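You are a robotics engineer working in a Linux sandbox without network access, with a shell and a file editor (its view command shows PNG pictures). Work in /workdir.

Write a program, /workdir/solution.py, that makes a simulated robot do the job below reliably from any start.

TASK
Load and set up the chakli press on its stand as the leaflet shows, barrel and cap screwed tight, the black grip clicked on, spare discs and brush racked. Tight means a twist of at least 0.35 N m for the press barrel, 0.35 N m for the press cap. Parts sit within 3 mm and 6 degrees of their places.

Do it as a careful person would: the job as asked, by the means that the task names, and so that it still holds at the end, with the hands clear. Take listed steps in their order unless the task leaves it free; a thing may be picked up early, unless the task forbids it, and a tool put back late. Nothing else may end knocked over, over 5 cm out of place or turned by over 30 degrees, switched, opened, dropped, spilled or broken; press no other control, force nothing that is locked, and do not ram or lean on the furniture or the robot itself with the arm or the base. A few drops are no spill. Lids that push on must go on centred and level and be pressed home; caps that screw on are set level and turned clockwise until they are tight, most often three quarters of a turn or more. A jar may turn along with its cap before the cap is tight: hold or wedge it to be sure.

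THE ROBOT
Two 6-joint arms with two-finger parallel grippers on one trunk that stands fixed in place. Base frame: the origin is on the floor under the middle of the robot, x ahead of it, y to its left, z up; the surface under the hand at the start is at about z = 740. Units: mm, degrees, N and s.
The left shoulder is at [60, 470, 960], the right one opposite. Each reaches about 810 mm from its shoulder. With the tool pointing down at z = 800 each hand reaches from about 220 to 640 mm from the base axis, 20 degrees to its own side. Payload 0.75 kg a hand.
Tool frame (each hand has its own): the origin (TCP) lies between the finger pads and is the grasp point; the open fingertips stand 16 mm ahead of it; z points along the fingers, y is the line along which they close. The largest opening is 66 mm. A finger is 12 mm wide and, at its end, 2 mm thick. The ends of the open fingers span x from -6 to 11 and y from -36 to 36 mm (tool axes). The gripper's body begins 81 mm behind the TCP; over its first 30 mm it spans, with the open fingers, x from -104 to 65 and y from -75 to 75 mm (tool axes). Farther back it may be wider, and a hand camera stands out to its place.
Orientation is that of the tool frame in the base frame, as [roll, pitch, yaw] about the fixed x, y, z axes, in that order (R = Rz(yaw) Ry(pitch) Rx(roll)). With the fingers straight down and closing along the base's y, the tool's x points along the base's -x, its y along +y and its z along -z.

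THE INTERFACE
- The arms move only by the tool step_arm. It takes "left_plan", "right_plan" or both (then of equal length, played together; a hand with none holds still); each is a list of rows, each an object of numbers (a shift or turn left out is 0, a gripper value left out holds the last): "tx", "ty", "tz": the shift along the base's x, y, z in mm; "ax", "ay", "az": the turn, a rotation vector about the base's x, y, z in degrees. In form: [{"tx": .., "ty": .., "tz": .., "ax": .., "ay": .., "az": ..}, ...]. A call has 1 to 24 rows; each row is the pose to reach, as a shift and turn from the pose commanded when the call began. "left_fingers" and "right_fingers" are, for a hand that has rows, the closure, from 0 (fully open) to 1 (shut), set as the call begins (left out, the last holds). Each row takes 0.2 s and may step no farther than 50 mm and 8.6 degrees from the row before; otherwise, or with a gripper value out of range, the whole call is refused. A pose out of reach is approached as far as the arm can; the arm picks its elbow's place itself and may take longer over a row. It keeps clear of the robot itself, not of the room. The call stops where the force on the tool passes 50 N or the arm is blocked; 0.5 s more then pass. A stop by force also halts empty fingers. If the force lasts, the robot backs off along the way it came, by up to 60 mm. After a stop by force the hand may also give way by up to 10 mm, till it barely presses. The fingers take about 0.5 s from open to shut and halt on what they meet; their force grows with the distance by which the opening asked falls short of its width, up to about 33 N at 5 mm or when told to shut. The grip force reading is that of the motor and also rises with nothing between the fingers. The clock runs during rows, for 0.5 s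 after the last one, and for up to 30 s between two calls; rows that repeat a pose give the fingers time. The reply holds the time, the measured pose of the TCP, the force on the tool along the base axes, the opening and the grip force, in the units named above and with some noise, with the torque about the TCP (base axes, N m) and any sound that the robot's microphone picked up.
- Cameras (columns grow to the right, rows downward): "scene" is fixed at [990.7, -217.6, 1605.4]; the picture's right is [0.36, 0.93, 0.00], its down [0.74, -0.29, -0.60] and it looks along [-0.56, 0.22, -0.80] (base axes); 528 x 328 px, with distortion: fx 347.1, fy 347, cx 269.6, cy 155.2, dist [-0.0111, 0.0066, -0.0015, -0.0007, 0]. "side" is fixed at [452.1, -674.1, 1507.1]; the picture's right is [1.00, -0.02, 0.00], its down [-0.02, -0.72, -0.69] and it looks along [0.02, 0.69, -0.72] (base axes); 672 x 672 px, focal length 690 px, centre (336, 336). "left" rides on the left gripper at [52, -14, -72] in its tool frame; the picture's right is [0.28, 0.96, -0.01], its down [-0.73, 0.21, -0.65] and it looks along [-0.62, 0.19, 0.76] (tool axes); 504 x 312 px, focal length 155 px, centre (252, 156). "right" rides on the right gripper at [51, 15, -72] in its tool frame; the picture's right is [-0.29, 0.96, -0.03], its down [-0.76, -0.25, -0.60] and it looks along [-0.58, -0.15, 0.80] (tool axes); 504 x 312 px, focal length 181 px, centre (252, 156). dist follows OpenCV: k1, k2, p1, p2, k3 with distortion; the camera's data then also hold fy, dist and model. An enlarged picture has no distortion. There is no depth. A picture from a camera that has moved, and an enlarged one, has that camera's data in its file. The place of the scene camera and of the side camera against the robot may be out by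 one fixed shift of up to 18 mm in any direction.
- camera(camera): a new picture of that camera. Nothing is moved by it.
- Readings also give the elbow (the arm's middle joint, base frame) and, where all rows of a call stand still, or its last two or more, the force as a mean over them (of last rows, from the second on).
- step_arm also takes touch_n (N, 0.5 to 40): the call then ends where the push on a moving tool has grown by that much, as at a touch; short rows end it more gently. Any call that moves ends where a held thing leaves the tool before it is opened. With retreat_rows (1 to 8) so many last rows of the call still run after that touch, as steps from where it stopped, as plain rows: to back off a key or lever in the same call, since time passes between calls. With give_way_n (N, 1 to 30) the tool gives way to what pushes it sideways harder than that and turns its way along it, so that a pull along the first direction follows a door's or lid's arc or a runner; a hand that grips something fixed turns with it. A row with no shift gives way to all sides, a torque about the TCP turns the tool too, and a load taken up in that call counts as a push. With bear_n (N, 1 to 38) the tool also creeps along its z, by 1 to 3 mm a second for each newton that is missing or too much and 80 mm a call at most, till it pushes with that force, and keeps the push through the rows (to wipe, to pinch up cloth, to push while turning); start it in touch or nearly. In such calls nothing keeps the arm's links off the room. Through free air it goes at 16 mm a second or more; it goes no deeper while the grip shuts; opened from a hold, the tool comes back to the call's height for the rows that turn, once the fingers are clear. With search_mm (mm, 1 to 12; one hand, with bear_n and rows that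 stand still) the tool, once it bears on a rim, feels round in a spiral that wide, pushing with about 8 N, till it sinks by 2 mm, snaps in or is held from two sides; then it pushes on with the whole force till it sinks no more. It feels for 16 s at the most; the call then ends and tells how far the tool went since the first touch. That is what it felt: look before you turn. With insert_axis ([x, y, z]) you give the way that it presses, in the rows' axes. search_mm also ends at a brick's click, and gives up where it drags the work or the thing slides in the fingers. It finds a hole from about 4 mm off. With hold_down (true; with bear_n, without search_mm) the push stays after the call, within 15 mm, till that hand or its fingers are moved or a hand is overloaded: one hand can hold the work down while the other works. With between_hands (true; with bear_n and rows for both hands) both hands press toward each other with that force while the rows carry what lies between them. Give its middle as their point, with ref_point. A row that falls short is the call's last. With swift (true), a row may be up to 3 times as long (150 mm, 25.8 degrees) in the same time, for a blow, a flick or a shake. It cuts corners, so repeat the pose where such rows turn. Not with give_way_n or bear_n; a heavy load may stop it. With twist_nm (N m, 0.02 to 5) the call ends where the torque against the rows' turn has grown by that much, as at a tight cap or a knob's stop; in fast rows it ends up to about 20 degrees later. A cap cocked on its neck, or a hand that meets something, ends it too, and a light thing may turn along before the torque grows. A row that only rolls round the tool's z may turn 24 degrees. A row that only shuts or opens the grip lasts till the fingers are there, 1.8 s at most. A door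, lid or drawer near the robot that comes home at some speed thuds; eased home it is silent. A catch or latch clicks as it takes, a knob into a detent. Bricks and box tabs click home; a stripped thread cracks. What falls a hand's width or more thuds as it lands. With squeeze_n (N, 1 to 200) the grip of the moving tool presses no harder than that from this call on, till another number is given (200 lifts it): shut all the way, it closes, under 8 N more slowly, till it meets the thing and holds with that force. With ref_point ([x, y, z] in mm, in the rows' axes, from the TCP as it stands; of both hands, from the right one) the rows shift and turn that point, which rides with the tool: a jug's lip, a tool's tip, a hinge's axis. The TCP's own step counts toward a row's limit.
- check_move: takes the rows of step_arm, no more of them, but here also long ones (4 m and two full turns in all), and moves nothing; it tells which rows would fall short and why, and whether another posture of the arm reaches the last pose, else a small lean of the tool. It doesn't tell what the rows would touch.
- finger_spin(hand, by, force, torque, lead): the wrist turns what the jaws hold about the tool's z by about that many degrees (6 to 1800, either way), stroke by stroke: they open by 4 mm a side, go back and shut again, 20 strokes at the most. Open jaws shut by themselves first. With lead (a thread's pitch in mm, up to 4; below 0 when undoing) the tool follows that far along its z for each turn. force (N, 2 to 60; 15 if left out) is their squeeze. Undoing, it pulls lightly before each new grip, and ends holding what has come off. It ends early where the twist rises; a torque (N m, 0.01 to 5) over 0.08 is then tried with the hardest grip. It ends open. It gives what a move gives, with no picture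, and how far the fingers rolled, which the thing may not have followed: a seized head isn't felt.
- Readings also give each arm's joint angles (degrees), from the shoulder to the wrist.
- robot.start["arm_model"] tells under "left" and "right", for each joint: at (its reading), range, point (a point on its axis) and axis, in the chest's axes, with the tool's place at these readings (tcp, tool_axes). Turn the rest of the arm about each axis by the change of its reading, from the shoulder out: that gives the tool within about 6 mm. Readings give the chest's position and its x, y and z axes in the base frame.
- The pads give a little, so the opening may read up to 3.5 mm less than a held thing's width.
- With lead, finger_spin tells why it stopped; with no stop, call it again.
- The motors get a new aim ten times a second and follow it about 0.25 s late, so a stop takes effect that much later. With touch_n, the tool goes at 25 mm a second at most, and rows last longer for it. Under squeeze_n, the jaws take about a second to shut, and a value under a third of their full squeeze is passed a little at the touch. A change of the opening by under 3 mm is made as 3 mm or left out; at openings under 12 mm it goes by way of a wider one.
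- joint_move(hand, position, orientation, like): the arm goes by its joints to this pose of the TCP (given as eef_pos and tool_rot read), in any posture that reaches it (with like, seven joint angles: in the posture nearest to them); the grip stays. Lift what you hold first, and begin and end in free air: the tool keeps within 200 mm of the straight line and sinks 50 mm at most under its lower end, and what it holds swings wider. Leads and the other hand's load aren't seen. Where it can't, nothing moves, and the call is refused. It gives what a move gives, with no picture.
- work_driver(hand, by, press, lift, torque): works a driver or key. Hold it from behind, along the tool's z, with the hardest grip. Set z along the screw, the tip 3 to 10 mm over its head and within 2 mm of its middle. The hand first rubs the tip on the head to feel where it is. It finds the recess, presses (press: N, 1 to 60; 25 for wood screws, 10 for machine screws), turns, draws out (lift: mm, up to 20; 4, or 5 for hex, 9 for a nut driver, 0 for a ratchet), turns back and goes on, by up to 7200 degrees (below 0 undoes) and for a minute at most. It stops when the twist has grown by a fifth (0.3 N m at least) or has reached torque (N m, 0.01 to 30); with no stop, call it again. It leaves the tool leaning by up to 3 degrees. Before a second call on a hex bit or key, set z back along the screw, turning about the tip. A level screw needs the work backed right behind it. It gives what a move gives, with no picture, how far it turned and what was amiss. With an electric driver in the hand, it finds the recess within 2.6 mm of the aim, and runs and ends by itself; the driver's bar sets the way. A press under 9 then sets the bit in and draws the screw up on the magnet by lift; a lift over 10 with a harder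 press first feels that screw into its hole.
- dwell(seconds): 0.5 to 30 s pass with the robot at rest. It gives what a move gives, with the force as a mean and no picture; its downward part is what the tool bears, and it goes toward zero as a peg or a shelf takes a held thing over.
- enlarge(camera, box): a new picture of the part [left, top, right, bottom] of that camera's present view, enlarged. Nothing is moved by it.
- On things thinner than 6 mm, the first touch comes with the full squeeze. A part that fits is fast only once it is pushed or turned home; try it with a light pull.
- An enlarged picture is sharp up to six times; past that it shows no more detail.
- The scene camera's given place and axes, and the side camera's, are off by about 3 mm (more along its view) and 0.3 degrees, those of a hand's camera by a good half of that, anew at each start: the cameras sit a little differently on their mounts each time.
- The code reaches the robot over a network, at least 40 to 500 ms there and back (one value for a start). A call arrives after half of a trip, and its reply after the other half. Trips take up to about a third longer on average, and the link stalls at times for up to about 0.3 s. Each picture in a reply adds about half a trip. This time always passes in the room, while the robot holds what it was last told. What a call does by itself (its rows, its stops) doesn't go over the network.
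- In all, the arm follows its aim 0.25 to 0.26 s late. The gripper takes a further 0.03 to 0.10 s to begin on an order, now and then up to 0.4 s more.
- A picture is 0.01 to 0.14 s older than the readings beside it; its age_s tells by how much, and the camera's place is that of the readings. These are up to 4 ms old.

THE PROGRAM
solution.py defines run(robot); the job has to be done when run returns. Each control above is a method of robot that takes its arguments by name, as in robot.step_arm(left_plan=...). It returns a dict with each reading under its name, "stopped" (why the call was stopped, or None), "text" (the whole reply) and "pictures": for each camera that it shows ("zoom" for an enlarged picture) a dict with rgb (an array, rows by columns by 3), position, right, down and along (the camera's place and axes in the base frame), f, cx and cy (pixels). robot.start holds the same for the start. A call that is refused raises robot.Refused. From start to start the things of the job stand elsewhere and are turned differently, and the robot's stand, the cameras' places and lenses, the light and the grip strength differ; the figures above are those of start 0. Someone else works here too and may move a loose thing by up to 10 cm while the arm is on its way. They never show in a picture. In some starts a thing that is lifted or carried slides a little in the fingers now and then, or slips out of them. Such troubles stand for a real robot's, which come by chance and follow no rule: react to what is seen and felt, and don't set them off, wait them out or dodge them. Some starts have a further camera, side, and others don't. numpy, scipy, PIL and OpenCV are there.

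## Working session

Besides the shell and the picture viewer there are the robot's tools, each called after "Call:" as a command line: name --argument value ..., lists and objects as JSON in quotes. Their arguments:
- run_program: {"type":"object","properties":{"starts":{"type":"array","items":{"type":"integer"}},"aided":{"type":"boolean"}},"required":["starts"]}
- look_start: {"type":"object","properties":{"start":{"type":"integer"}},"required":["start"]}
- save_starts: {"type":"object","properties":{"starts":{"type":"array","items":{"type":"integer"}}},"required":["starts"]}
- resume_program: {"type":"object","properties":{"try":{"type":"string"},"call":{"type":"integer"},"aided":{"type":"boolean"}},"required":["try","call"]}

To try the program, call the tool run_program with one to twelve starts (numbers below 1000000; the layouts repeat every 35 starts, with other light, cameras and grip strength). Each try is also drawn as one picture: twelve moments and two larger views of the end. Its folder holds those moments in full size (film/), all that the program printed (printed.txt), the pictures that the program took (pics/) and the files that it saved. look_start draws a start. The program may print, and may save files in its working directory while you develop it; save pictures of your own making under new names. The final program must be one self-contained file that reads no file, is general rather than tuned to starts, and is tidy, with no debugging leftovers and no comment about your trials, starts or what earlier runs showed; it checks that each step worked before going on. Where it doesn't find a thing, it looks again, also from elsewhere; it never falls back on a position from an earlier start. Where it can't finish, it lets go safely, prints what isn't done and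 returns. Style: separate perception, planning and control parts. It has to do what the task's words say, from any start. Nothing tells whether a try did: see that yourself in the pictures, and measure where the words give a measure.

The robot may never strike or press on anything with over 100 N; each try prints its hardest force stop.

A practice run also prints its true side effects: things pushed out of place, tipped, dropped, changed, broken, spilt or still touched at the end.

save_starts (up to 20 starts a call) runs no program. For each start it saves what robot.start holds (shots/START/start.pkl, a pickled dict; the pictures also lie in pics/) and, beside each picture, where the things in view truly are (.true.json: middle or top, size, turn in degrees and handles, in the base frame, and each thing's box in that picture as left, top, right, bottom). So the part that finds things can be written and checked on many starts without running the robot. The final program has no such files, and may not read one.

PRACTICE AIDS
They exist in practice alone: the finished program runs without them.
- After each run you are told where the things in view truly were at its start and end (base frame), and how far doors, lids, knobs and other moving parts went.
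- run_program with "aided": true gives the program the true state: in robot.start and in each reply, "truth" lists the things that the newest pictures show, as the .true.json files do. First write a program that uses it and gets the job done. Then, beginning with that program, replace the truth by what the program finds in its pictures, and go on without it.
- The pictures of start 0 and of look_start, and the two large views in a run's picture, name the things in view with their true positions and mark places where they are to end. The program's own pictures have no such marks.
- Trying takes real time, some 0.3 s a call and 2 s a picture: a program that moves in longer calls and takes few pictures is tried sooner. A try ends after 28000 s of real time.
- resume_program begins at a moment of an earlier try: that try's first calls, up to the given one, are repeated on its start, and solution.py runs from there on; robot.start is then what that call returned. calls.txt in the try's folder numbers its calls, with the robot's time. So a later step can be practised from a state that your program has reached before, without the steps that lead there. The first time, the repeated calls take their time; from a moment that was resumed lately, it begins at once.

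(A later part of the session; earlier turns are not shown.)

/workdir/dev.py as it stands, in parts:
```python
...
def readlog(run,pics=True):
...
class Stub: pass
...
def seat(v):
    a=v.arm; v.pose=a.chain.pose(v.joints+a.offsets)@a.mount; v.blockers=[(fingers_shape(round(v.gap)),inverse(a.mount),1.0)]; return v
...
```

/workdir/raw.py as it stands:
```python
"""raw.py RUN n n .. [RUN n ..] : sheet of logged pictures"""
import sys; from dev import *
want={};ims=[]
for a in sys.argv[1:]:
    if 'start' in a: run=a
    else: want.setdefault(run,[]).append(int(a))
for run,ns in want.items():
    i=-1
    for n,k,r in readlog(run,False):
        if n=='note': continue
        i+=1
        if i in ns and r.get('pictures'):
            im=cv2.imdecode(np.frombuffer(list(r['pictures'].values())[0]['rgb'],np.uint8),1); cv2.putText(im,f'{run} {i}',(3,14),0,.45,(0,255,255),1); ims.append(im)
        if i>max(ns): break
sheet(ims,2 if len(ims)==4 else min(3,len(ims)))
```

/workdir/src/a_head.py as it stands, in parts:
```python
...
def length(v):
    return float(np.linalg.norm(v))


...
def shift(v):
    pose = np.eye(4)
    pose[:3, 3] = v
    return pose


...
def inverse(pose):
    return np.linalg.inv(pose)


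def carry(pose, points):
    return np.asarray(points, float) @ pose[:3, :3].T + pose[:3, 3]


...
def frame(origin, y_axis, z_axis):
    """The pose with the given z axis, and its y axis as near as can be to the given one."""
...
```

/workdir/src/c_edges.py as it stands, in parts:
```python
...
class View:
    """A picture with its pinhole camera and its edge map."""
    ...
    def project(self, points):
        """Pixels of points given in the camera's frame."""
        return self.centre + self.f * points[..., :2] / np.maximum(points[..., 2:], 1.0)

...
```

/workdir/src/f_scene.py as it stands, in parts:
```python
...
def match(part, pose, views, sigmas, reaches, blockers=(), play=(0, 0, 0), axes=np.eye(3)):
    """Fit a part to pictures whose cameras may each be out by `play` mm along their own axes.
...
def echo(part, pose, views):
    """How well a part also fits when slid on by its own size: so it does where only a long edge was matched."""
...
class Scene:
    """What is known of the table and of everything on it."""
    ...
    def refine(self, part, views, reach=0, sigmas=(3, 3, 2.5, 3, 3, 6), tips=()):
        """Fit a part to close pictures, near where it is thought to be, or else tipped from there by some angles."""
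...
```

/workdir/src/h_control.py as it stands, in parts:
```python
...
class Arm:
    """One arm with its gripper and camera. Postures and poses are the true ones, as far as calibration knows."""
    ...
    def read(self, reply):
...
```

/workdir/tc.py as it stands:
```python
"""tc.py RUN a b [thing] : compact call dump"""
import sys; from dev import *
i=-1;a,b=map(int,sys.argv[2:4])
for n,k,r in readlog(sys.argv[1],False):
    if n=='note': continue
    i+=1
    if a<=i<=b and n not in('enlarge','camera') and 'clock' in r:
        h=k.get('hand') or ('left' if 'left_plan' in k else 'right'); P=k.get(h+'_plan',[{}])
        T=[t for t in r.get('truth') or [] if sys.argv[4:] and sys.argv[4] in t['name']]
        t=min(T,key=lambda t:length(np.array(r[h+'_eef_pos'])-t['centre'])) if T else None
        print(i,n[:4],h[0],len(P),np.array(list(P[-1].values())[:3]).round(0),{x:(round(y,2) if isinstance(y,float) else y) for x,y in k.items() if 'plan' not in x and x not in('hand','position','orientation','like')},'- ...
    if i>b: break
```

```bash
cd /workdir; ./lg 052_start188 100 | cut -c1-190
```

```text
100 see spare disc 0.76 332 [1.3 0.9 -1.8] [-0. 0.0 0.5]
104 see spare disc 0.82 330 [1.2 1.3 -2.0] [-0. 0.2 0.7]
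108 see brush 0.64 392 [0.7 1.4 -0.4] [0.4 -0.8 -0.0]
112 see spare disc 0.52 274 [1.8 5.3 -4.1] [8.2 -0.9 15.2]
116 see dough 0.8 792 [-2.41 0.2 1.7] [0.3 0.0 0.0]
123 see cap 0.72 1162 [-1.4 1.0 0.0] [-0.4 -0.6 -0.0]
123 stand shift [-70. 50. -0.] [] 11.74 1.44
128 see stand 0.89 [356] [-0.0 -0.2 0.2 0.0]
130 see stand 0.91 [288] [0.1 0.0 0.0 0.0]
131 settle [-0.78 0.0 -0.3 -0.1 -0. -0.0]
137 STOPPED step_arm stopped in row 2 (right hand): the force on the tool passed its limit at 50 N (the readings are from after the stop); the commanded pose is now the measured one
137 MISHAP the right arm was stopped: stopped in row 2 (right hand): the force on the tool passed its limit at 50 N (the readings are from after the stop); the commanded pose is now the meas
137 stand shift [-70. 50. -0.] [] 11.79 1.46
139 resync False [-1.66 -2.5 -5.7 -0.2 0.4 0.0]
142 see stand 0.89 [354] [-0.2 -0.2 -0.4 -0.0]
144 see stand 0.91 [285] [0.2 -0.0 0.4 -0.0]
145 settle [-0.06 -0.3 0. -0. -0.0 -0.0]
151 closed stand gap 48.8 of 51.95 [1.1 -0.1 0.1 -0.0 0.3 0.0]
152 dragged [18.91 -19.5 -3.7] [-5.5 2.8 -0.] 51.1 [9.5 3.7 2.9]
158 see stand 0.83 [515] [2.3 -2.1 0.4 -1.6]
158 stand shift [-50. 30. -0.] [] 5.97 1.27
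160 see stand 0.88 [352] [-0.5 0.1 -0.6 -0.0]
162 see stand 0.9 [279] [-0.13 0.0 0.1 0.0]
163 settle [-0.58 -1. -0.9 -0.2 0.0 -0.0]
170 closed stand gap 48.4 of 51.95 [0.3 -0.2 -0.3 0.0 0.2 -0.6]
171 dragged [20.01 -18.1 -4.0] [-5.8 2.4 -0.] 51.8 [8.9 3.6 3.6]
177 see stand 0.82 [515] [2.4 -1.1 0.5 -1.7]
177 stand shift [0. 0. 0.] [] 2.21 2.21
178 END mem 259
```

```bash
cd /workdir && ./lg 052_start193 | sed -n '/STEP wing/,$p' | cut -c1-140 | grep -v -E "see cap|settle"; cat tw.py | head -20
```

```text
591 STEP wing grip 2.98 left [0. 0. 3.] [0. 0. -1.] False [27. 23. 118. 0. 39. -4.]
594 see wing grip 0.62 737 [-0.4 -0.4 -0.0] [1.8 -1.7 0.3]
596 see wing grip 0.57 737 [0.3 0.0 -0.2] [0.4 -0.3 0.4]
596 see wing grip 0.59 1467 [0.0 -0.1 -0.3] [0.8 -1.1 -0.5]
601 closed wing grip gap 61.0 of 62.28 [-1.1 -0.5 0.1 0.1 -0.3 -0.2]
604 held wing grip 0.59 660 61.0 [0.0 -0.4 -0.3] [-0.7 -0.0 0.1]
604 lookout [28.86 69.2 -24.9]
607 see stand 0.64 [121] [-0.8 -0.3 0.4 -0.0]
608 see barrel 0.62 372 [0.3 0.3 0.1] [0. -0. -0.]
612 rim 0 3 [0.69 -0.7 -3.2] [-0.0 0.1 0.0]
613 down 2 [-0.07 -0.0 0.5 0.0 -0.1 0.1]
620 see stand 0.78 [99] [0.2 0.5 -0.2 0.0]
623 see wing grip 0.67 1067 [0.1 -0.2 -0.8] [-0.7 0.2 -0.2]
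623 SITS wing grip [-0.38 -30.1 71.2] [0.4 0.0 -0.1] 0.79
623 SITS wing grip [-0.38 -30.1 71.2] [0.4 0.0 -0.1] 0.79
623 SITS plunger [0.12 -30.4 60.4] [-0.3 0.5 1.1] 0.43
625 see stand 0.84 [147] [0.4 -0.1 -0.4 0.0]
628 see plunger 0.71 792 [0.0 -0.0 0.1] [-0.1 0.0 0.]
628 SITS plunger [0.06 -30.2 60.5] [-0.2 0.4 1.2] 0.44
628 STEP cap 0.95 left [0. 0. 10.] [0. 0. -1.] False [32. 43. 79. 0. 58. 2.]
636 closed cap gap 57.1 of 58.13 [-0.7 0.0 -0.9 0.0 -0.3 -0.0]
639 held cap 0.75 550 57.1 [0.3 0.0 0.8] [0.1 -0.2 -0.]
639 lookout [13.03 37.7 -27.3]
642 see stand 0.78 [119] [-1.0 0.3 0.3 -0.0]
643 see barrel 0.68 175 [0.5 0.5 0.1] [0. -0. -0.]
649 rim 0 3 [-0.3 0.98 -1.0] [0.0 0.0 -0.1]
650 rim 0 6 [0.33 0.1 -8.6] [0.2 0.0 0.0]
652 rim 0 3 [-0.51 0.1 -5.7] [0.2 0.0 -0.0]
653 rim 0 6 [0.14 0.4 -5.9] [0.1 0.2 -0.0]
654 rim 0 9 [0.71 -0.0 -11.1] [0.2 0.2 -0.0]
656 rim 0 3 [0.57 0.3 -4.1] [0.1 -0.0 -0.1]
657 down 2 [0.4 -0.14 4.6 -0.2 -0.1 -0.2]
663 see stand 0.8 [79] [0.01 -0.2 -0.1 -0.0]
666 SITS cap [-0.47 -30.8 82.1] [0.7 0.7 4.7] 0.36
666 SITS cap [-0.47 -30.8 82.1] [0.7 0.7 4.7] 0.36
674 closed cap gap 57.1 of 58.13 [0.2 -0.4 -0.9 0.0 0.0 0.0]
678 stroke cap left 280 279.4 5
683 see stand 0.67 [239] [0.9 0.1 -0.0 0.0]
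691 closed cap gap 57.5 of 58.13 [0.4 -0.2 -1.3 -0.0 0.0 0.0]
695 stroke cap left 280 279.38 5
700 see stand 0.8 [199] [-0.17 -0.3 0.0 0.0]
708 closed cap gap 57.1 of 58.13 [-0.4 0.6 -0.4 -0.0 0.0 -0.2]
713 twist 0.88 0.4 10.5 -0.01
714 twist 2.08 0.4 7.0 -0.01
715 twist 2.98 0.5 5.8 -0.01
716 twist 3.98 0.6 6.3 -0.01
717 twist 4.57 0.6 6.8 -0.02
718 twist 4.91 0.6 6.9 0.0
719 twist 5.16 0.7 5.4 0.0
719 stroke cap left 280 283.1 -0.24
724 see stand 0.8 [186] [0.06 -0.1 0.1 -0.0]
726 see stand 0.87 [143] [0.4 0.2 -0.2 -0.0]
731 see wing grip 0.64 755 [-0.9 0.6 0.5] [0.4 -0.7 -6.9]
731 SITS cap [0.47 -30.4 77.7] [-0.3 0.6 0.1] 0.3
731 SITS wing grip [0.72 -30.4 71.8] [-0.5 0.6 0.4] 7.13
732 END mem 253
import sys; sys.path.insert(0,'/workdir')
from dev import *
run,a,b=sys.argv[1],int(sys.argv[2]),int(sys.argv[3]); i=-1; last=None; out=[]
for n,k,r in readlog(run,False):
    if n=='note': continue
    i+=1
    if not a<=i<=b or not r.get('truth'): continue
    y={w:t['yaw'] for w in ('stand','ring','barrel','wing','press cap') for t in r['truth'] if w in t['name']}
    g=lambda p,q: f"{wrap(y[p]-y[q]):.0f}" if p in y and q in y else '?'
    s=f"s{y.get('stand',0):.0f} r{g('ring','stand')} b{g('barrel','ring')}"+(f" w{g('wing','stand')} c{g('press cap','barrel')}" if len(sys.argv)>4 else '')
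    h=k.get('hand') or ('left' if 'left_plan' in k else 'right')
    if s!=last: out.append(f"{i}:{s} T{r.get(h+'_ft_torque',[0,0,0])[2]}")
    last=s
print(' | '.join(out))
```

```bash
cd /workdir && python tw.py runs/052_start193 400 731 c; ./lg 052_start193 400 560 | grep -E "twist|stroke" | awk '{printf "%s;", $0}' | cut -c1-3000; echo; python tc.py 052_start188 131 137 | cut -c1-260; ./lg 052_start188 60 100 | cut -c1-150 | tail -30
```

```text
400:s162 r0 b-72 w-53 c140 T0.02 | 407:s162 r0 b-111 w-53 c179 T-0.03 | 429:s162 r0 b-110 w-53 c178 T-0.02 | 431:s162 r-2 b154 w-53 c-84 T0.06 | 432:s162 r-2 b57 w-53 c13 T0.05 | 433:s162 r-3 b-27 w-53 c98 T0.04 | 434:s162 r-2 b-28 w-53 c98 T0.03 | 448:s162 r-3 b-125 w-53 c-164 T0.03 | 449:s162 r-3 b139 w-53 c-68 T0.04 | 450:s162 r-3 b53 w-53 c18 T0.06 | 451:s162 r-2 b52 w-53 c18 T-0.01 | 465:s162 r-3 b-45 w-53 c116 T0.06 | 466:s162 r-3 b-141 w-53 c-148 T0.04 | 467:s162 r-3 b137 w-53 c-66 T-0.03 | 468:s162 r-3 b136 w-53 c-65 T0.6 | 469:s162 r-3 b135 w-53 c-64 T0.78 | 471:s162 r-3 b134 w-53 c-63 T0.89 | 472:s161 r-2 b134 w-52 c-63 T0.87 | 475:s161 r-2 b133 w-52 c-62 T0.9 | 479:s161 r-2 b132 w-52 c-61 T0.94 | 484:s161 r-2 b131 w-52 c-60 T0.89 | 489:s161 r-2 b130 w-52 c-59 T0.93 | 495:s161 r-2 b129 w-52 c-58 T0.9 | 550:s161 r-2 b128 w-52 c-57 T0.85 | 602:s161 r-2 b128 w-51 c-57 T0.03 | 603:s161 r-2 b128 w1 c-57 T0.02 | 637:s161 r-2 b128 w1 c-58 T0.06 | 638:s161 r-2 b128 w1 c-47 T0.0 | 657:s161 r-1 b128 w2 c-48 T-0.01 | 676:s161 r-1 b128 w2 c-146 T0.06 | 677:s161 r-1 b127 w1 c119 T0.02 | 678:s161 r-1 b127 w1 c34 T0.02 | 679:s161 r-1 b128 w1 c33 T0.0 | 693:s161 r-1 b127 w1 c-64 T0.04 | 694:s161 r-2 b128 w1 c-160 T-0.02 | 695:s161 r-2 b128 w1 c114 T0.04 | 710:s161 r-2 b128 w1 c16 T0.05 | 711:s161 r-2 b128 w1 c-80 T0.02 | 712:s161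 r-2 b128 w-1 c-164 T0.26 | 713:s161 r-2 b128 w-2 c-165 T0.42 | 714:s161 r-2 b128 w-3 c-166 T0.47 | 715:s161 r-2 b128 w-4 c-167 T0.51 | 716:s161 r-2 b127 w-5 c-167 T0.68 | 717:s161 r-2 b127 w-5 c-168 T0.67 | 718:s161 r-2 b127 w-6 c-168 T0.66
433 stroke barrel left 280 279.23 28;450 stroke barrel left 280 279.78 28;468 twist 1.11 0.6 14.0 0.0;469 twist 2.21 0.7 14.3 0.0;470 twist 2.71 0.8 14.3 0.0;471 twist 3.01 0.8 13.7 0.0;472 twist 3.3 0.87 16.6 0.03;473 twist 3.61 0.8 14.6 0.01;474 twist 3.81 0.9 14.9 -0.08;475 twist 4.11 0.9 14.8 -0.08;476 twist 4.41 0.9 15.1 -0.08;477 twist 4.61 0.9 14.3 -0.08;478 twist 4.8 0.92 17.1 -0.08;479 twist 5.0 0.94 15.7 -0.08;480 twist 5.3 0.9 15.2 -0.08;481 twist 5.5 0.92 15.7 -0.08;482 twist 5.7 0.91 16.5 -0.08;483 twist 5.91 0.8 15.2 -0.08;484 twist 6.1 0.89 15.2 -0.06;485 twist 6.3 0.9 15.3 -0.06;486 twist 6.5 0.9 14.7 -0.06;487 twist 6.7 0.89 15.0 -0.06;488 twist 6.9 0.91 14.8 -0.06;489 twist 7.1 0.93 15.5 -0.06;490 twist 7.3 0.89 14.8 -0.06;491 twist 7.5 0.9 16.8 -0.06;492 twist 7.6 0.84 16.8 -0.06;493 twist 7.8 0.91 15.7 -0.06;494 twist 8.0 0.94 15.9 -0.06;495 twist 8.2 0.9 16.1 -0.06;496 twist 8.35 0.8 15.1 -0.06;496 stroke barrel left 280 284.27 -0.57;545 twist 0.2 0.67 16.9 0.01;546 twist 0.3 0.73 14.3 0.01;547 twist 0.6 0.82 16.9 -0.07;548 twist 0.8 0.82 15.7 -0.08;549 twist 0.95 0.9 15.5 -0.08;550 twist 1.1 0.85 14.7 -0.08;551 twist 1.25 0.8 15.8 -0.11;552 twist 1.4 0.87 13.4 -0.08;553 twist 1.55 0.8 14.9 -0.12;553 stroke barrel left 280 2.06 -0.9;

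131 step r 6 [  1.  -0. -19.] {} -> [420.1, -115.2, 783.9] F [0.7, 1.0, 1.6] gap 36.4 0.1  
132 step r 7 [  0.  -0. -15.] {} -> [419.8, -115.8, 769.4] F [0.8, 1.9, 2.2] gap 36.4 0.0  
133 step r 5 [ 1.  1. -1.] {} -> [419.7, -115.9, 768.8] F [-4.8, -3.7, 6.4] gap 36.4 0.1  
134 step r 2 [0. 0. 0.] {'right_fingers': 0.39} -> [420.5, -116.6, 768.8] F [-4.6, -5.3, 8.5] gap 40.4 0.1  
135 step r 2 [0. 0. 0.] {'right_fingers': 0.33} -> [421.8, -117.3, 768.8] F [-7.0, -7.4, 8.1] gap 44.4 0.2  
136 step r 2 [0. 0. 0.] {'right_fingers': 0.27} -> [420.9, -116.3, 768.8] F [-3.2, -3.1, 8.3] gap 48.4 0.1  
137 step r 2 [0. 0. 0.] {'right_fingers': 0.21} -> [420.7, -116.0, 769.3] F [2.7, 1.6, 5.1] gap 50.1 0.0 in row 2 ( 
82 table edge 0.55 209.6 -5.0
82 found wing grip [323.99 198.5 756.1] [0. -0. 1.] 0.7 13.6
82 found barrel [519.19 188.1 767.5] [-0.8 0.4 0.0] 0.7 12.18
82 found plunger [356.71 309.5 784.1] [-0. 0. 1.] 0.7 11.36
82 found black grip [377.33 -343.1 755.4] [0. -0. 1.] 0.8 11.3
82 found ring [520.4 106.97 754.4] [0. -0. 1.] 0.6 11.29
82 found star disc [299.21 -349.8 753.5] [0. 0. 1.] 0.8 11.25
82 found dough [331.34 68.9 772.8] [-0. -0. 1.] 0.8 8.06
82 found cap [424.1 108.93 758.5] [0. -0. 1.] 0.6 7.39
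82 found brush [448.85 -347.9 785.7] [0. 0. 1.] 0.6 6.51
82 found spare disc [485.66 -440.9 766.5] [1. 0. -0.] 0.7 6.11
82 found spare disc [428.51 -441.9 766.9] [1. 0.0 -0.] 0.7 5.45
82 found spare disc [456.82 -441.6 767.5] [1. 0.0 -0.] 0.6 4.75
82 found spare disc [641.78 -175.9 756.4] [0.1 0.9 0.0] 0.6 4.35
82 found spare disc [369.44 -443.9 767.3] [1. -0. -0.] 0.6 3.97
82 found spare disc [397.79 -443.6 767.5] [1. -0.0 -0.0] 0.6 3.92
88 see spare disc 0.74 336 [1.7 1.2 -2.6] [-0. 0.2 1.1]
92 see spare disc 0.78 336 [2.4 1.6 -2.4] [0.0 -2.6 1.3]
96 see spare disc 0.78 338 [0.4 0.7 -1.7] [-0. 0.1 0.2]
100 see spare disc 0.76 332 [1.3 0.9 -1.8] [-0. 0.0 0.5]
```

```bash
cd /workdir && python raw.py 052_start188 110 112; sed -n '75,340p' src/f_scene.py
```

```text
@dataclass(eq=False)
class Match:
    """Where pictures put a part: `score` is the share of its edges that they bear out, `shown` their length."""
    pose: np.ndarray
    score: float = 0.0
    shown: float = 0.0

    @property
    def good(self):
        return self.score > 0.42 and self.shown > 40

    @property
    def evidence(self):
        return (self.score - 0.4) * np.sqrt(self.shown)

    @property
    def sure(self):
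        return self.score > 0.6 and self.evidence > 7


def match(part, pose, views, sigmas, reaches, blockers=(), play=(0, 0, 0), axes=np.eye(3)):
    """Fit a part to pictures whose cameras may each be out by `play` mm along their own axes.

    `sigmas` tell how far it may be shifted along, and turned about, the axes; `blockers` may hide it.
    """
    middle = carry(pose, part.middle)

    def placed(x):
        return shift(axes @ x[:3]) @ turn(axes @ x[3:6], middle) @ pose

    def sight(number, view):
        back = inverse(view.pose)
        return Sight(view, part.shape, lambda x: shift(x[6 + 3 * number:][:3]) @ back @ placed(x),
                     [(shape, back @ place, 0.3) for shape, place in blockers])

    sights = [sight(*numbered) for numbered in enumerate(views)]
    fit = fit_edges(sights, np.r_[sigmas, np.tile(play, len(views))], reaches)
    return Match(placed(fit.unknowns), fit.score, fit.counts.sum() * part.shape.spacing)


def match_held(part, view, tool, squash, wobble):
    """Fit a part that is held, perhaps squashed, and may have slid or swung between the pads."""
    flatten = tool @ np.diag([1, squash, 1, 1]) @ inverse(tool)
    view.blockers = [blocker for blocker in view.blockers if blocker[0] is not part.shape]

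    def fit_from(pose):
        return match(part, pose, [view], [2, 0.5, 2, wobble, 4, wobble], [4, 2.5, 1.5, 1, 0.7], axes=tool[:3, :3])

    found = fit_from(flatten @ part.pose)
    if found.score < 0.62:
        swung = [turn(tool[:3, 1] * angle, carry(tool, Z * 8)) @ flatten @ part.pose for angle in range(-36, 37, 12)]
        slid = [shift(s) @ pose for pose in swung for s in likely_shifts(view, part.shape, pose, 10, 1, tool[:3, ::2])]
        found = max([found] + [fit_from(pose) for pose in slid],
                    key=lambda other: (other.score - (0.25 if other is found else 0.3)) * other.shown)
    show("held", [Contour(view, part.shape, inverse(view.pose) @ found.pose)], f"{found.score:.2f}")  # DEV
    found.pose = inverse(flatten) @ found.pose
    found.pose = frame(found.pose[:3, 3], found.pose[:3, 1], found.pose[:3, 2])
    return found


def best_views(part, pose, views, count=3):
    """The views that show most of a part."""
    sparse = part.shape.thinned(60)
    shares = []
    for view in views:
        seen_as = inverse(view.pose) @ pose
        contour = Contour(view, sparse, seen_as) if view.contains(view.project(carry(seen_as, part.middle)), -30) else ()
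        shares.append(len(contour) and len(contour) / contour.total)
    return [views[i] for i in np.argsort(shares)[::-1][:count] if shares[i] > 0.5]


def landings(part, spots, step):
    """Each attitude of a part, with a grid of spots on the ground raised so that it just touches the ground there."""
    ground, (rows, columns) = np.pad(spots[..., 2], 20, mode="edge"), spots.shape[:2]
    for pose in part.ways_to_fall():
        points = carry(pose, part.shape.thinned(100).creases[:, :3])
        cells = (0.85 * points[:, :2] / step).round().astype(int) + 20
        heights = [ground[i:i + rows, j:j + columns] - z for (i, j), z in zip(cells, points[:, 2])]
        yield pose, np.dstack([spots[..., :2], np.max(heights, axis=0)])


def search(part, options, views, step, count):
    """The likeliest places of a part. The options are poses, each with the grid of spots where it may lie so."""
    sparse = part.shape.thinned(100)
    guesses = [(score, shift(spots[row, column]) @ pose) for pose, spots in options
               for score, row, column in summits(vote(views, sparse, pose, spots, step, 160), 3, count)]
    tried, matches = [], []
    for _, pose in sorted(guesses, key=lambda guess: -guess[0]):
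        if len(tried) < count and all(length(carry(pose - p, part.middle)) > 2.5 * step
                                      or part.offset(pose, p)[1] > 25 for p in tried):
            tried.append(pose)
            if chosen := best_views(part, pose, views):
                found = match(part, pose, chosen, [5, 5, 4, 6, 6, 12], [7, 4, 2.5, 1.5], part.screens(pose), (1, 1, 0))
                found.score -= max(0.0, echo(part, found.pose, chosen) - 0.25)
                matches.append(found)
    return matches


def echo(part, pose, views):
    """How well a part also fits when slid on by its own size: so it does where only a long edge was matched."""
    size, sparse = np.ptp(part.shape.corners, axis=0).max(), part.shape.thinned(100)
    ways = [sign * way for way in (pose[:3, 2], unit(np.cross(pose[:3, 2] + 1e-3 * X, Z))) for sign in (1, -1)]
    supports = [np.concatenate([Contour(view, sparse, inverse(view.pose) @ shift(way * size) @ pose).support(0.9)
                                for view in views]) for way in ways]
    return max(support.sum() / (len(support) + 10) for support in supports)


def find_board(views, stand, side, top):
    """The board to one side of the stand: the corners of its top."""
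    shape = Shape(5).prism(rectangle(-152, 152, -120, 120, -BOARD_HEIGHT), BOARD_HEIGHT)
    spots = grid(340, 580, -100, 100, 8) + [0, stand[1, 3] + side * 280, top]
    guesses = [(score, shift(spots[row, column]) @ turn(Z * yaw)) for yaw in range(-24, 25, 3)
               for score, row, column in summits(vote(views, shape.thinned(150), turn(Z * yaw), spots, 14, 900), 2, 1)]
    boards = []
    for _, pose in sorted(guesses, key=lambda guess: -guess[0])[:4]:
        def placed(x):
            return nudged(pose, [*x[:3], 0, 0, x[3]]) @ np.diag([1 + x[4], 1 + x[5], 1, 1])
        sights = [Sight(view, shape, lambda x, back=inverse(view.pose): back @ placed(x)) for view in views]
        fit = fit_edges(sights, [20, 20, 2, 5, 0.04, 0.04], [20, 12, 6, 3, 2])
        oddness = np.maximum(np.abs(fit.unknowns[4:]) - 0.07, 0).sum()
        boards.append((fit.score - 4 * oddness, carry(placed(fit.unknowns), shape.corners[4:])))
    return max(boards, key=lambda board: board[0])[1]


def find_table_edge(views, height, things):
    """The table's near edge, as a pose whose x axis points onto the table. `things` are points known to be on it."""
    shape = Shape(8).line(-Y * 400, Y * 400)
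    shape.solids.append((Hull(rectangle(1, 2, -400, 400, -2), rectangle(1, 2, -400, 400, -1)), None))
    edges = []
    for yaw in np.arange(-14, 14.1, 0.5):
        pose = turn(Z * yaw)
        nearest = carry(inverse(pose), things)[:, 0].min()
        spots = grid(nearest - 120, nearest + 10, 0, 0, 3) + Z * height
        edges += [(score, shift(spots[row, 0]) @ pose)
                  for score, row, _ in summits(vote(views, shape, pose, spots, 4, 900), 2, 1)]
    score, pose = max(edges, key=lambda edge: edge[0])
    say("table edge", score, pose[0, 3], heading(pose[:, 0]))  # DEV
    return pose if score > 0.55 else shift([things[:, 0].min(), 0, height])


class Scene:
    """What is known of the table and of everything on it."""

    def __init__(self, stand_pose, scale):
        self.scale = scale
        self.stand = Part(STAND, scale)
        self.stand.pose = stand_pose
        self.table = stand_pose[2, 3] - STAND_HEIGHT * scale
        self.parts = [Part(kind, scale) for kind in
                      [DISC] * len(SLOTS) + [RING, STAR, BARREL, DOUGH, PLUNGER, WING, CAP, GRIP, BRUSH]]
        self.boards, self.holders, self.edge = [], [], None

    def part(self, kind):
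        return next(part for part in self.parts if part.kind is kind)

    def known(self, *but):
        return [part for part in [self.stand, *self.parts] if part.pose is not None and part not in but]

    def missing(self):
        return [part for part in self.parts if part.pose is None]

    def move_stand(self, pose):
        change = pose @ inverse(self.stand.pose)
        for part in self.known():
            if part.mounted or part is self.stand:
                part.pose = change @ part.pose if part.anchor is None else pose @ part.anchor

    def make_fast(self, part):
        """Take a part to stay upright on the pocket's axis, at the height at which it was last seen."""
        pose = inverse(self.stand.pose) @ part.settled(part.pose)
        part.anchor = shift((POCKET * self.scale - pose[:3, 3]) * [1, 1, 0]) @ pose
        part.pose = self.stand.pose @ part.anchor

    def chart(self, views):
        """Find the boards and the table's edge."""
        self.boards = [find_board(views, self.stand.pose, side, self.table + BOARD_HEIGHT) for side in (1, -1)]
        self.edge = find_table_edge(views, self.table, np.vstack(self.boards + self.stand.solids()))

    def note_holders(self):
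        """Mark the room that the rack, blocks and holder take under and beside the parts that came on them."""
        for part in self.known(self.stand):
            radius, height = part.kind.holder
            if radius:
                self.holders.append(polygon(radius, self.table + BOARD_HEIGHT + height, 12, centre=part.centre))

    def ground(self, spots):
        """The spots, set on the table, on a board or on the stand."""
        spots = spots * [1, 1, 0] + Z * self.table
        for corners, height in zip([self.stand.solids()[0], *self.boards], [STAND_HEIGHT * self.scale] + 2 * [BOARD_HEIGHT]):
            inside = Hull(corners + Z * 50, corners - Z * 50).distance(spots.reshape(-1, 3)) < 0
            spots[inside.reshape(spots.shape[:-1]), 2] = self.table + height
        return spots

    def sunk(self, part, pose):
        """How far a part at a pose reaches below the ground there."""
        corners = carry(pose, part.shape.corners)
        return (self.ground(0.8 * corners + 0.2 * carry(pose, part.middle)) - corners)[:, 2].max()

    def plausible(self, part, found):
        """Whether a part could be where it was found: over the table, not sunk into it, and clear of the others.

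        A sure find may reach into the place of another part, which it will have pushed aside.
        """
        centre = carry(found.pose, part.middle)
        if part.kind is DISC and abs(found.pose[2, 2]) < 0.3 and self.ground(centre[None])[0, 2] > self.table + 20:
            return False    # an empty slot of the stand looks like a disc seen edge on
        return (carry(inverse(self.edge), centre)[0] > 0 and self.sunk(part, found.pose) < 6 + 10 * (part.kind is not DISC)
                and all(length(other.centre - centre) > 12 for other in self.known(part))
                and not any(part.overlaps(found.pose, other) for other in self.known(part)
                            if other.kind is part.kind or not found.sure))

    def offers(self, views, leeway, area=(220, 720, -600, 620), step=5):
        """Finds for the missing parts. By `leeway`, these lie as usual (0), at rest (1) or anyhow (2)."""
        spots, offers = self.ground(grid(*area, step)), []
        for part in {part.name: part for part in self.missing()}.values():
            count = 9 * sum(other.kind is part.kind for other in self.parts) + 4 * leeway ** 2
            options = landings(part, spots, step) if leeway == 2 else [
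                (pose, spots) for rest in part.kind.rests[:1 + leeway] for pose in part.ways_to_lie(*rest)]
            offers += [(found, part.kind) for found in search(part, options, views, step, count)
                       if found.score > (0.45 if leeway else 0.55)]
        return offers

    def adopt(self, offers):
        """Place missing parts by the best offers that are plausible, using those up. Returns the parts and finds."""
        adopted = []
        for found, kind in sorted(offers, key=lambda offer: -offer[0].evidence):
            part = next((part for part in self.missing() if part.kind is kind), None)
            if part and self.plausible(part, found):
                part.pose = part.settled(found.pose)
                say("found", part.name, part.centre, part.pose[:3, 2], found.score, found.evidence)  # DEV
                offers.remove((found, kind))
                adopted.append((part, found))
        return adopted

    def reconsider(self, part, views):
        """Give a part the attitude, about where it was found, that close pictures bear out best."""
        x, y, _ = part.centre
        spots = self.ground(grid(x - 54, x + 54, y - 54, y + 54, 3))
        finds = [found for found in search(part, landings(part, spots, 3), views, 3, 12) if self.plausible(part, found)]
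        part.pose = max([Match(part.pose), *finds], key=lambda found: found.evidence).pose

    def neighbours(self, part, *but):
        return [other for other in self.known(part, *but) if length(other.centre - part.centre) < 170]

    def refine(self, part, views, reach=0, sigmas=(3, 3, 2.5, 3, 3, 6), tips=()):
        """Fit a part to close pictures, near where it is thought to be, or else tipped from there by some angles."""
        def best_of(poses):
            return max((match(part, pose, views, sigmas, [4, 2.5, 1.5, 1], others + part.screens(pose), play)
                        for pose in poses), key=lambda found: found.evidence)

        others = [(other.shape, other.pose) for other in self.neighbours(part)]
        play = (0.5, 0.5, 1) if len(views) > 1 else (0, 0, 1)
        shifts = [np.zeros(3)]
        if reach:
            ray = unit(part.centre - views[-1].pose[:3, 3])
            across = likely_shifts(views[-1], part.shape, part.pose, reach, 2)
            shifts += [5 * ray, -5 * ray, *across] if sigmas[2] else [s - ray * s[2] / ray[2] for s in across]
        found = best_of(shift(s) @ part.pose for s in shifts)
        if tips and found.score < 0.6:
            tipped = best_of(part.pose @ turn(axis * angle) for angle in tips for axis in polygon(1, 0, 8))
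            found = tipped if tipped.score > max(0.5, found.score + 0.05) else found
        show(part.name, [Contour(views[-1], part.shape, inverse(views[-1].pose) @ found.pose)], f"{found.score:.2f}")  # DEV
        say("  see", part.name, found.score, int(found.shown), carry(found.pose - part.pose, part.middle), difference(found.pose, part.pose)[3:])  # DEV
        return found
```

View /workdir/v/a.jpg

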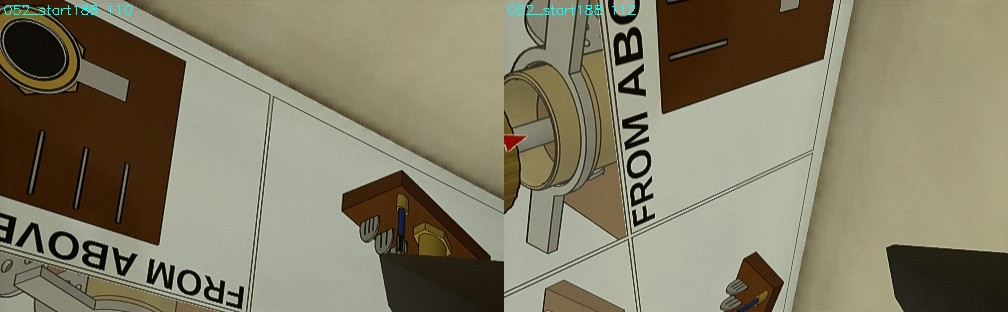

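```bash
cd /workdir && python - <<'EOF'
import re,glob,numpy as np
from collections import defaultdict
D=defaultdict(list)
for d in sorted(glob.glob('runs/04[03789]_*')+glob.glob('runs/052*')+glob.glob('runs/03[0-8]*')):
    try: L=open(d+'/log.txt').read().split('stand shift')[0].splitlines()
    except: continue
    for l in L:
        if m:=re.match(r'\[(\d+) .*see ([a-z ]+) (\S+) (\d+) \[(.*?)\] \[(.*?)\]',l):
            D[m[2]].append((float(m[3]),int(m[4]),np.linalg.norm(np.array(m[5].split(),float)).round(1),np.linalg.norm(np.array(m[6].split(),float)).round(1),d[5:],m[1]))
for k,v in D.items():
    v.sort(); print(k,len(v),'median',v[len(v)//2][0])
    for x in v[:28 if 'spare' in k else 5]: print('    ',*x)
EOF
cat exp/g4.py
```

```text
spare disc 867 median 0.75
     0.01 320 6.6 1.6 037_start23 216
     0.05 124 10.5 0.9 030_start4 116
     0.07 292 6.1 2.7 031_start35 112
     0.11 442 4.2 1.7 037_start5 228
     0.21 310 7.8 2.4 035_start95 108
     0.21 334 5.9 5.0 031_start60 140
     0.21 444 5.1 0.8 030_start13 142
     0.21 446 10.0 1.1 030_start13 116
     0.24 444 8.6 2.5 030_start23 112
     0.25 292 8.3 1.8 037_start28 112
     0.25 412 2.3 11.3 030_start13 138
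     0.26 304 1.7 7.5 037_start28 126
     0.26 304 7.0 3.9 037_start23 112
     0.26 322 7.3 6.4 035_start95 112
     0.26 326 6.8 6.2 031_start60 112
     0.26 342 7.9 0.9 040_start118 112
     0.28 328 7.5 0.6 043_start118 112
     0.28 330 9.8 1.1 048_start118 112
     0.28 444 1.3 4.7 037_start5 232
     0.29 336 9.6 1.5 038_start13 112
     0.3 300 5.3 2.3 037_start5 124
     0.31 310 9.1 1.0 038_start17 112
     0.32 412 6.5 2.5 030_start17 112
     0.36 304 6.5 5.9 037_start5 184
     0.36 308 4.4 3.2 037_start5 88
     0.37 372 2.9 1.2 037_start5 174
     0.37 406 9.1 2.4 037_start5 238
     0.38 278 3.4 4.9 038_start28 114
cap 44 median 0.72
     0.64 1147 1.5 1.1 052_start194 122
     0.65 1160 1.6 1.3 047_start166 122
     0.67 1162 0.5 0.6 040_start113 126
     0.69 1155 2.3 1.2 049_start177 118
     0.69 1162 2.9 2.7 030_start22 118
brush 134 median 0.61
     0.49 350 2.1 2.0 052_start190 96
     0.52 352 3.2 3.6 031_start67 112
     0.53 495 0.8 0.4 030_start7 112
     0.54 352 0.9 1.9 052_start192 112
     0.54 392 1.0 1.5 043_start128 108
black grip 20 median 0.84
     0.8 502 3.3 1.9 048_start170 104
     0.8 502 3.8 2.0 047_start170 104
     0.8 545 3.5 0.9 035_start95 116
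     0.8 557 4.9 5.6 031_start40 116
     0.81 542 0.9 1.3 030_start23 108
dough 52 median 0.76
     0.69 650 0.7 0.4 030_start14 122
     0.69 655 2.2 0.4 040_start105 107
     0.7 652 2.2 0.4 047_start166 126
     0.7 655 1.2 0.4 040_start133 118
     0.7 655 1.4 0.3 043_start105 110
plunger 92 median 0.68
     0.54 872 3.7 0.4 040_start115 118
     0.55 825 2.1 0.6 049_start177 126
     0.56 865 3.4 0.4 049_start185 122
     0.57 895 3.7 0.2 038_start10 118
     0.58 895 2.8 0.3 036_start10 118
star disc 6 median 0.84
     0.8 580 0.8 1.3 035_start88 116
     0.81 580 1.3 1.2 040_start113 108
     0.81 584 1.2 1.2 040_start127 104
     0.84 586 1.0 7.8 030_start4 108
     0.87 580 0.8 1.0 047_start166 116
ring 4 median 0.72
     0.68 1542 0.3 0.8 031_start60 126
     0.69 1475 0.6 0.9 047_start161 118
     0.72 1485 0.6 0.8 052_start194 118
     0.82 1455 1.1 0.2 049_start182 116
barrel 10 median 0.68
     0.59 1542 0.5 0.2 052_start194 126
     0.64 1625 1.1 0.6 052_start197 110
     0.66 1202 0.8 2.5 047_start166 130
     0.67 1327 2.9 0.4 035_start34 122
     0.68 1350 0.5 1.9 043_start144 126
wing grip 1 median 0.64
     0.64 1437 1.8 0.6 052_start196 118
"""offline recognition on the first survey of logged aided runs"""
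import sys; sys.path.insert(0,'/workdir')
import dev
from dev import *
NAMES={'spare disc':'steel','ring':'ring','star disc':'star','barrel':'barrel','dough':'dough','plunger':'plunger','wing grip':'wing','cap':'cap','black grip':'black','brush':'brush'}
def survey(run):
    V=[];cal=None;T=None
    for n,k,r in readlog(run,False):
        if n=='note':
            if k=='cal': cal=r
            if k=='survey': break
            continue
        if n=='start':
            for p in r['pictures'].values(): p['rgb']=cv2.imdecode(np.frombuffer(p['rgb'],np.uint8),1)
            rb=Stub(); rb.start=r; A={h:Arm(rb,h) for h in('left','right')}; T=r.get('truth')
        if 'left_eef_pos' in r: last=r
        if n=='enlarge' and cal:
            p=r['pictures']['zoom']; p['rgb']=cv2.imdecode(np.frombuffer(p['rgb'],np.uint8),1)
            a=A[k['camera']]; a.read(last); v=View(p); v.arm=a; v.joints=a.measured; v.gap=a.gap; V.append(v)
    for h,a in A.items(): a.offsets,a.mount=cal[2][h]
    if T is None:
        import tru; T=tru.load(int(run.split('start')[1])%35)
    return [seat(v) for v in V],cal[0],cal[1],T
for run in sys.argv[1:]:
    SV,stand,scale,T=survey(run); dev.say=lambda *a:0
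    sc=Scene(stand,scale); sc.chart(SV); t1=time.process_time()
    off=[t for t in T if t['name']=='press stand'][0]['centre']-sc.stand.centre
    wrong=lambda p:min([length(t['centre']-off-p.centre) for t in T if NAMES[p.name] in t['name']],default=0)>14
    class S_(Scout):
        def __init__(s): s.scene=sc; s.mir=[]; s.n=0
        def confirm(s,p,a):
            s.n+=1
            if wrong(p): s.mir.append((p.name,p.centre.astype(int))); p.pose=None
            return []
    s=S_(); s.recognise(SV,False)
    print(run[5:],f'{time.process_time()-t1:.0f}s','doubt',s.n,'mirages',*s.mir,'BAD' if (bad:=[p.name for p in sc.parts if p.pose is None or wrong(p)]) else '',*bad,flush=True)
```

```bash
cd /workdir && python - <<'EOF'
import re,glob,numpy as np
v=[]
for d in sorted(glob.glob('runs/04[03789]_*')+glob.glob('runs/052*')+glob.glob('runs/03[0-8]*')):
    try: L=open(d+'/log.txt').read().split('stand shift')[0].splitlines()
    except: continue
    for l in L:
        if m:=re.match(r'\[(\d+) .*see (spare disc) (\S+) (\d+) \[(.*?)\] \[(.*?)\]',l):
            v.append((float(m[3]),int(m[4]),np.linalg.norm(np.array(m[5].split(),float)).round(1),np.linalg.norm(np.array(m[6].split(),float)).round(1),d[5:],m[1]))
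v.sort()
for x in v[28:62]: print(*x)
EOF
cat dev.py | sed -n '/def replay/,/^def /p'
```

```text
0.39 336 7.4 4.9 037_start5 130
0.39 394 6.5 0.1 037_start23 168
0.4 278 5.1 4.6 031_start28 114
0.4 288 2.0 3.1 035_start11 112
0.41 266 4.9 4.2 038_start21 88
0.41 304 0.9 0.7 037_start23 172
0.42 374 7.6 0.6 037_start5 170
0.42 392 2.0 1.2 030_start8 88
0.45 250 7.7 6.6 047_start174 122
0.46 198 1.8 2.6 037_start5 224
0.47 372 5.9 1.1 037_start23 176
0.49 318 9.1 2.1 040_start113 116
0.52 274 6.9 17.3 052_start188 112
0.52 442 7.4 2.6 030_start0 92
0.53 414 1.3 0.9 030_start23 132
0.53 416 1.4 1.8 030_start23 96
0.54 422 0.8 0.6 030_start23 88
0.55 262 9.0 5.5 040_start105 92
0.56 416 0.7 1.6 030_start4 132
0.56 420 1.3 0.8 030_start23 100
0.56 422 0.9 0.6 030_start23 92
0.56 424 4.2 1.5 030_start4 88
0.56 432 1.4 0.3 030_start4 96
0.57 420 1.1 1.5 030_start4 136
0.57 420 3.8 4.1 030_start4 92
0.58 260 1.2 0.2 040_start105 125
0.59 422 0.7 1.2 030_start23 104
0.6 38 1.4 1.8 030_start4 126
0.6 148 3.2 0.1 037_start28 164
0.6 418 0.9 1.4 030_start4 100
0.61 322 0.2 0.2 043_start105 132
0.61 342 0.7 0.2 043_start105 128
0.62 330 1.8 0.2 052_start190 112
0.62 334 0.6 0.4 037_start23 88
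def replay(run):
    """arms (calibrated as logged), views with .n (call number) and .arm, notes"""
    V=[];N={};i=-1
    for n,k,r in readlog(run):
        if n=='note': N.setdefault(k,[]).append((i,*r)); continue
        i+=1
        if n=='start': rb=Stub(); rb.start=r; A={h:Arm(rb,h) for h in('left','right')}; N['start']=r
        if 'left_eef_pos' in r: last=r
        if n=='enlarge' and k['camera'] in A:
            a=A[k['camera']]; a.read(last); v=View(r['pictures']['zoom']); v.arm=a; v.joints=a.measured; v.gap=a.gap; v.n=i; v.truth=r.get('truth'); V.append(v)
    for h,a in A.items(): a.offsets,a.mount=N['cal'][0][3][h]
    return A,[seat(v) for v in V],N
```

```bash
cd /workdir && cat > exp/g7.py <<'EOF'
"""echo of discs in their confirming views"""
import sys,re; sys.path.insert(0,'/workdir')
import dev
from dev import *
dev.say=lambda *a:0
def early(run,upto):
    V={};N={};i=-1
    for n,k,r in readlog(run,False):
        if n=='note': N.setdefault(k,[]).append((i,*r)); continue
        i+=1
        if i>upto: break
        for p in (r.get('pictures') or {}).values(): p['rgb']=cv2.imdecode(np.frombuffer(p['rgb'],np.uint8),1)
        if n=='start': rb=Stub(); rb.start=r; A={h:Arm(rb,h) for h in('left','right')}; N['start']=r
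        if 'left_eef_pos' in r: last=r
        if n=='enlarge' and 'cal' in N:
            a=A[k['camera']]; a.read(last); v=View(r['pictures']['zoom']); v.arm=a; v.joints=a.measured; v.gap=a.gap; V[i]=v
    for h,a in A.items(): a.offsets,a.mount=N['cal'][0][3][h]
    return V,N
for run in sys.argv[1:]:
    L=open(run+'/log.txt').read().split('stand shift')[0]
    F=[(np.array(a.split(),float),np.array(b.split(),float)) for a,b in re.findall(r'found spare disc \[(.*?)\] \[(.*?)\]',L)]
    C=[int(c) for c in re.findall(r'\[(\d+) \S+ \S+\s+see spare',L)]
    V,N=early(run,max(C)); sc=Scene(*N['cal'][0][1:3]); p=sc.parts[0]; out=[]
    T=[np.array(t['centre']) for t in N['start']['truth'] if 'steel press' in t['name']]
    for c in C:
        vs=[seat(V[i]) for i in sorted(V) if i<=c][-2:]
        def miss(f): return sum(length(v.project(carry(inverse(v.pose),f[0]))-v.size/2) for v in vs)
        ce,ax=min(F,key=miss); p.pose=frame(ce,np.cross(Z,ax+1e-4),ax)@shift(-p.middle)
        f=sc.refine(p,vs,8); real=min(length(t-ce) for t in T)<14
        out.append(f"{'' if real else 'MIR'}{f.score:.2f}/{echo(p,f.pose,vs):.2f}")
    print(run[5:],*out,flush=True)
EOF
python exp/g7.py runs/052_start188 runs/047_start174 runs/040_start113 runs/040_start105 runs/043_start105 runs/052_start190 runs/038_start21 runs/035_start11 runs/052_start19[67] runs/030_start{0,4,8,23}
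```

```text
052_start188 0.74/0.30 0.78/0.26 0.78/0.21 0.76/0.15 0.82/0.15 MIR0.36/0.17
047_start174 0.71/0.20 0.72/0.19 0.74/0.21 0.72/0.19 0.70/0.10 MIR0.41/0.46
040_start113 0.73/0.17 0.68/0.19 0.73/0.14 0.67/0.12 0.80/0.11 MIR0.49/0.17 0.69/0.17
040_start105 MIR0.55/0.20 0.62/0.10 0.63/0.10 MIR0.58/0.17 0.63/0.19 0.66/0.18 0.69/0.23
043_start105 0.65/0.17 0.62/0.10 0.67/0.21 0.63/0.20 0.61/0.10 0.61/0.21
052_start190 0.65/0.17 0.64/0.10 0.66/0.37 0.62/0.22 0.64/0.13 0.65/0.20
038_start21 MIR0.42/0.29 0.73/0.22 0.71/0.23 0.68/0.23 0.68/0.20 0.71/0.22 0.66/0.23
035_start11 0.75/0.09 0.77/0.11 0.76/0.21 0.77/0.19 0.74/0.21 MIR0.40/0.23 0.76/0.24
052_start196 0.74/0.22 0.75/0.26 0.68/0.23 0.73/0.22 0.75/0.22 0.76/0.20
052_start197 0.66/0.24 0.67/0.15 0.64/0.19 0.65/0.21 0.64/0.22 0.65/0.19
030_start0 0.82/0.21 0.85/0.10 0.82/0.25 0.74/0.21 0.78/0.22 0.76/0.11
030_start4 0.67/0.10 0.65/0.21 0.65/0.20 0.69/0.23 MIR0.05/0.11 MIR0.36/0.06 0.66/0.12 0.64/0.21
030_start8 MIR0.35/0.48 0.79/0.21 0.78/0.23 0.74/0.21 0.77/0.21 0.81/0.12
030_start23 0.62/0.11 0.63/0.12 0.65/0.20 0.67/0.21 0.67/0.20 MIR0.28/0.18 0.62/0.19
```

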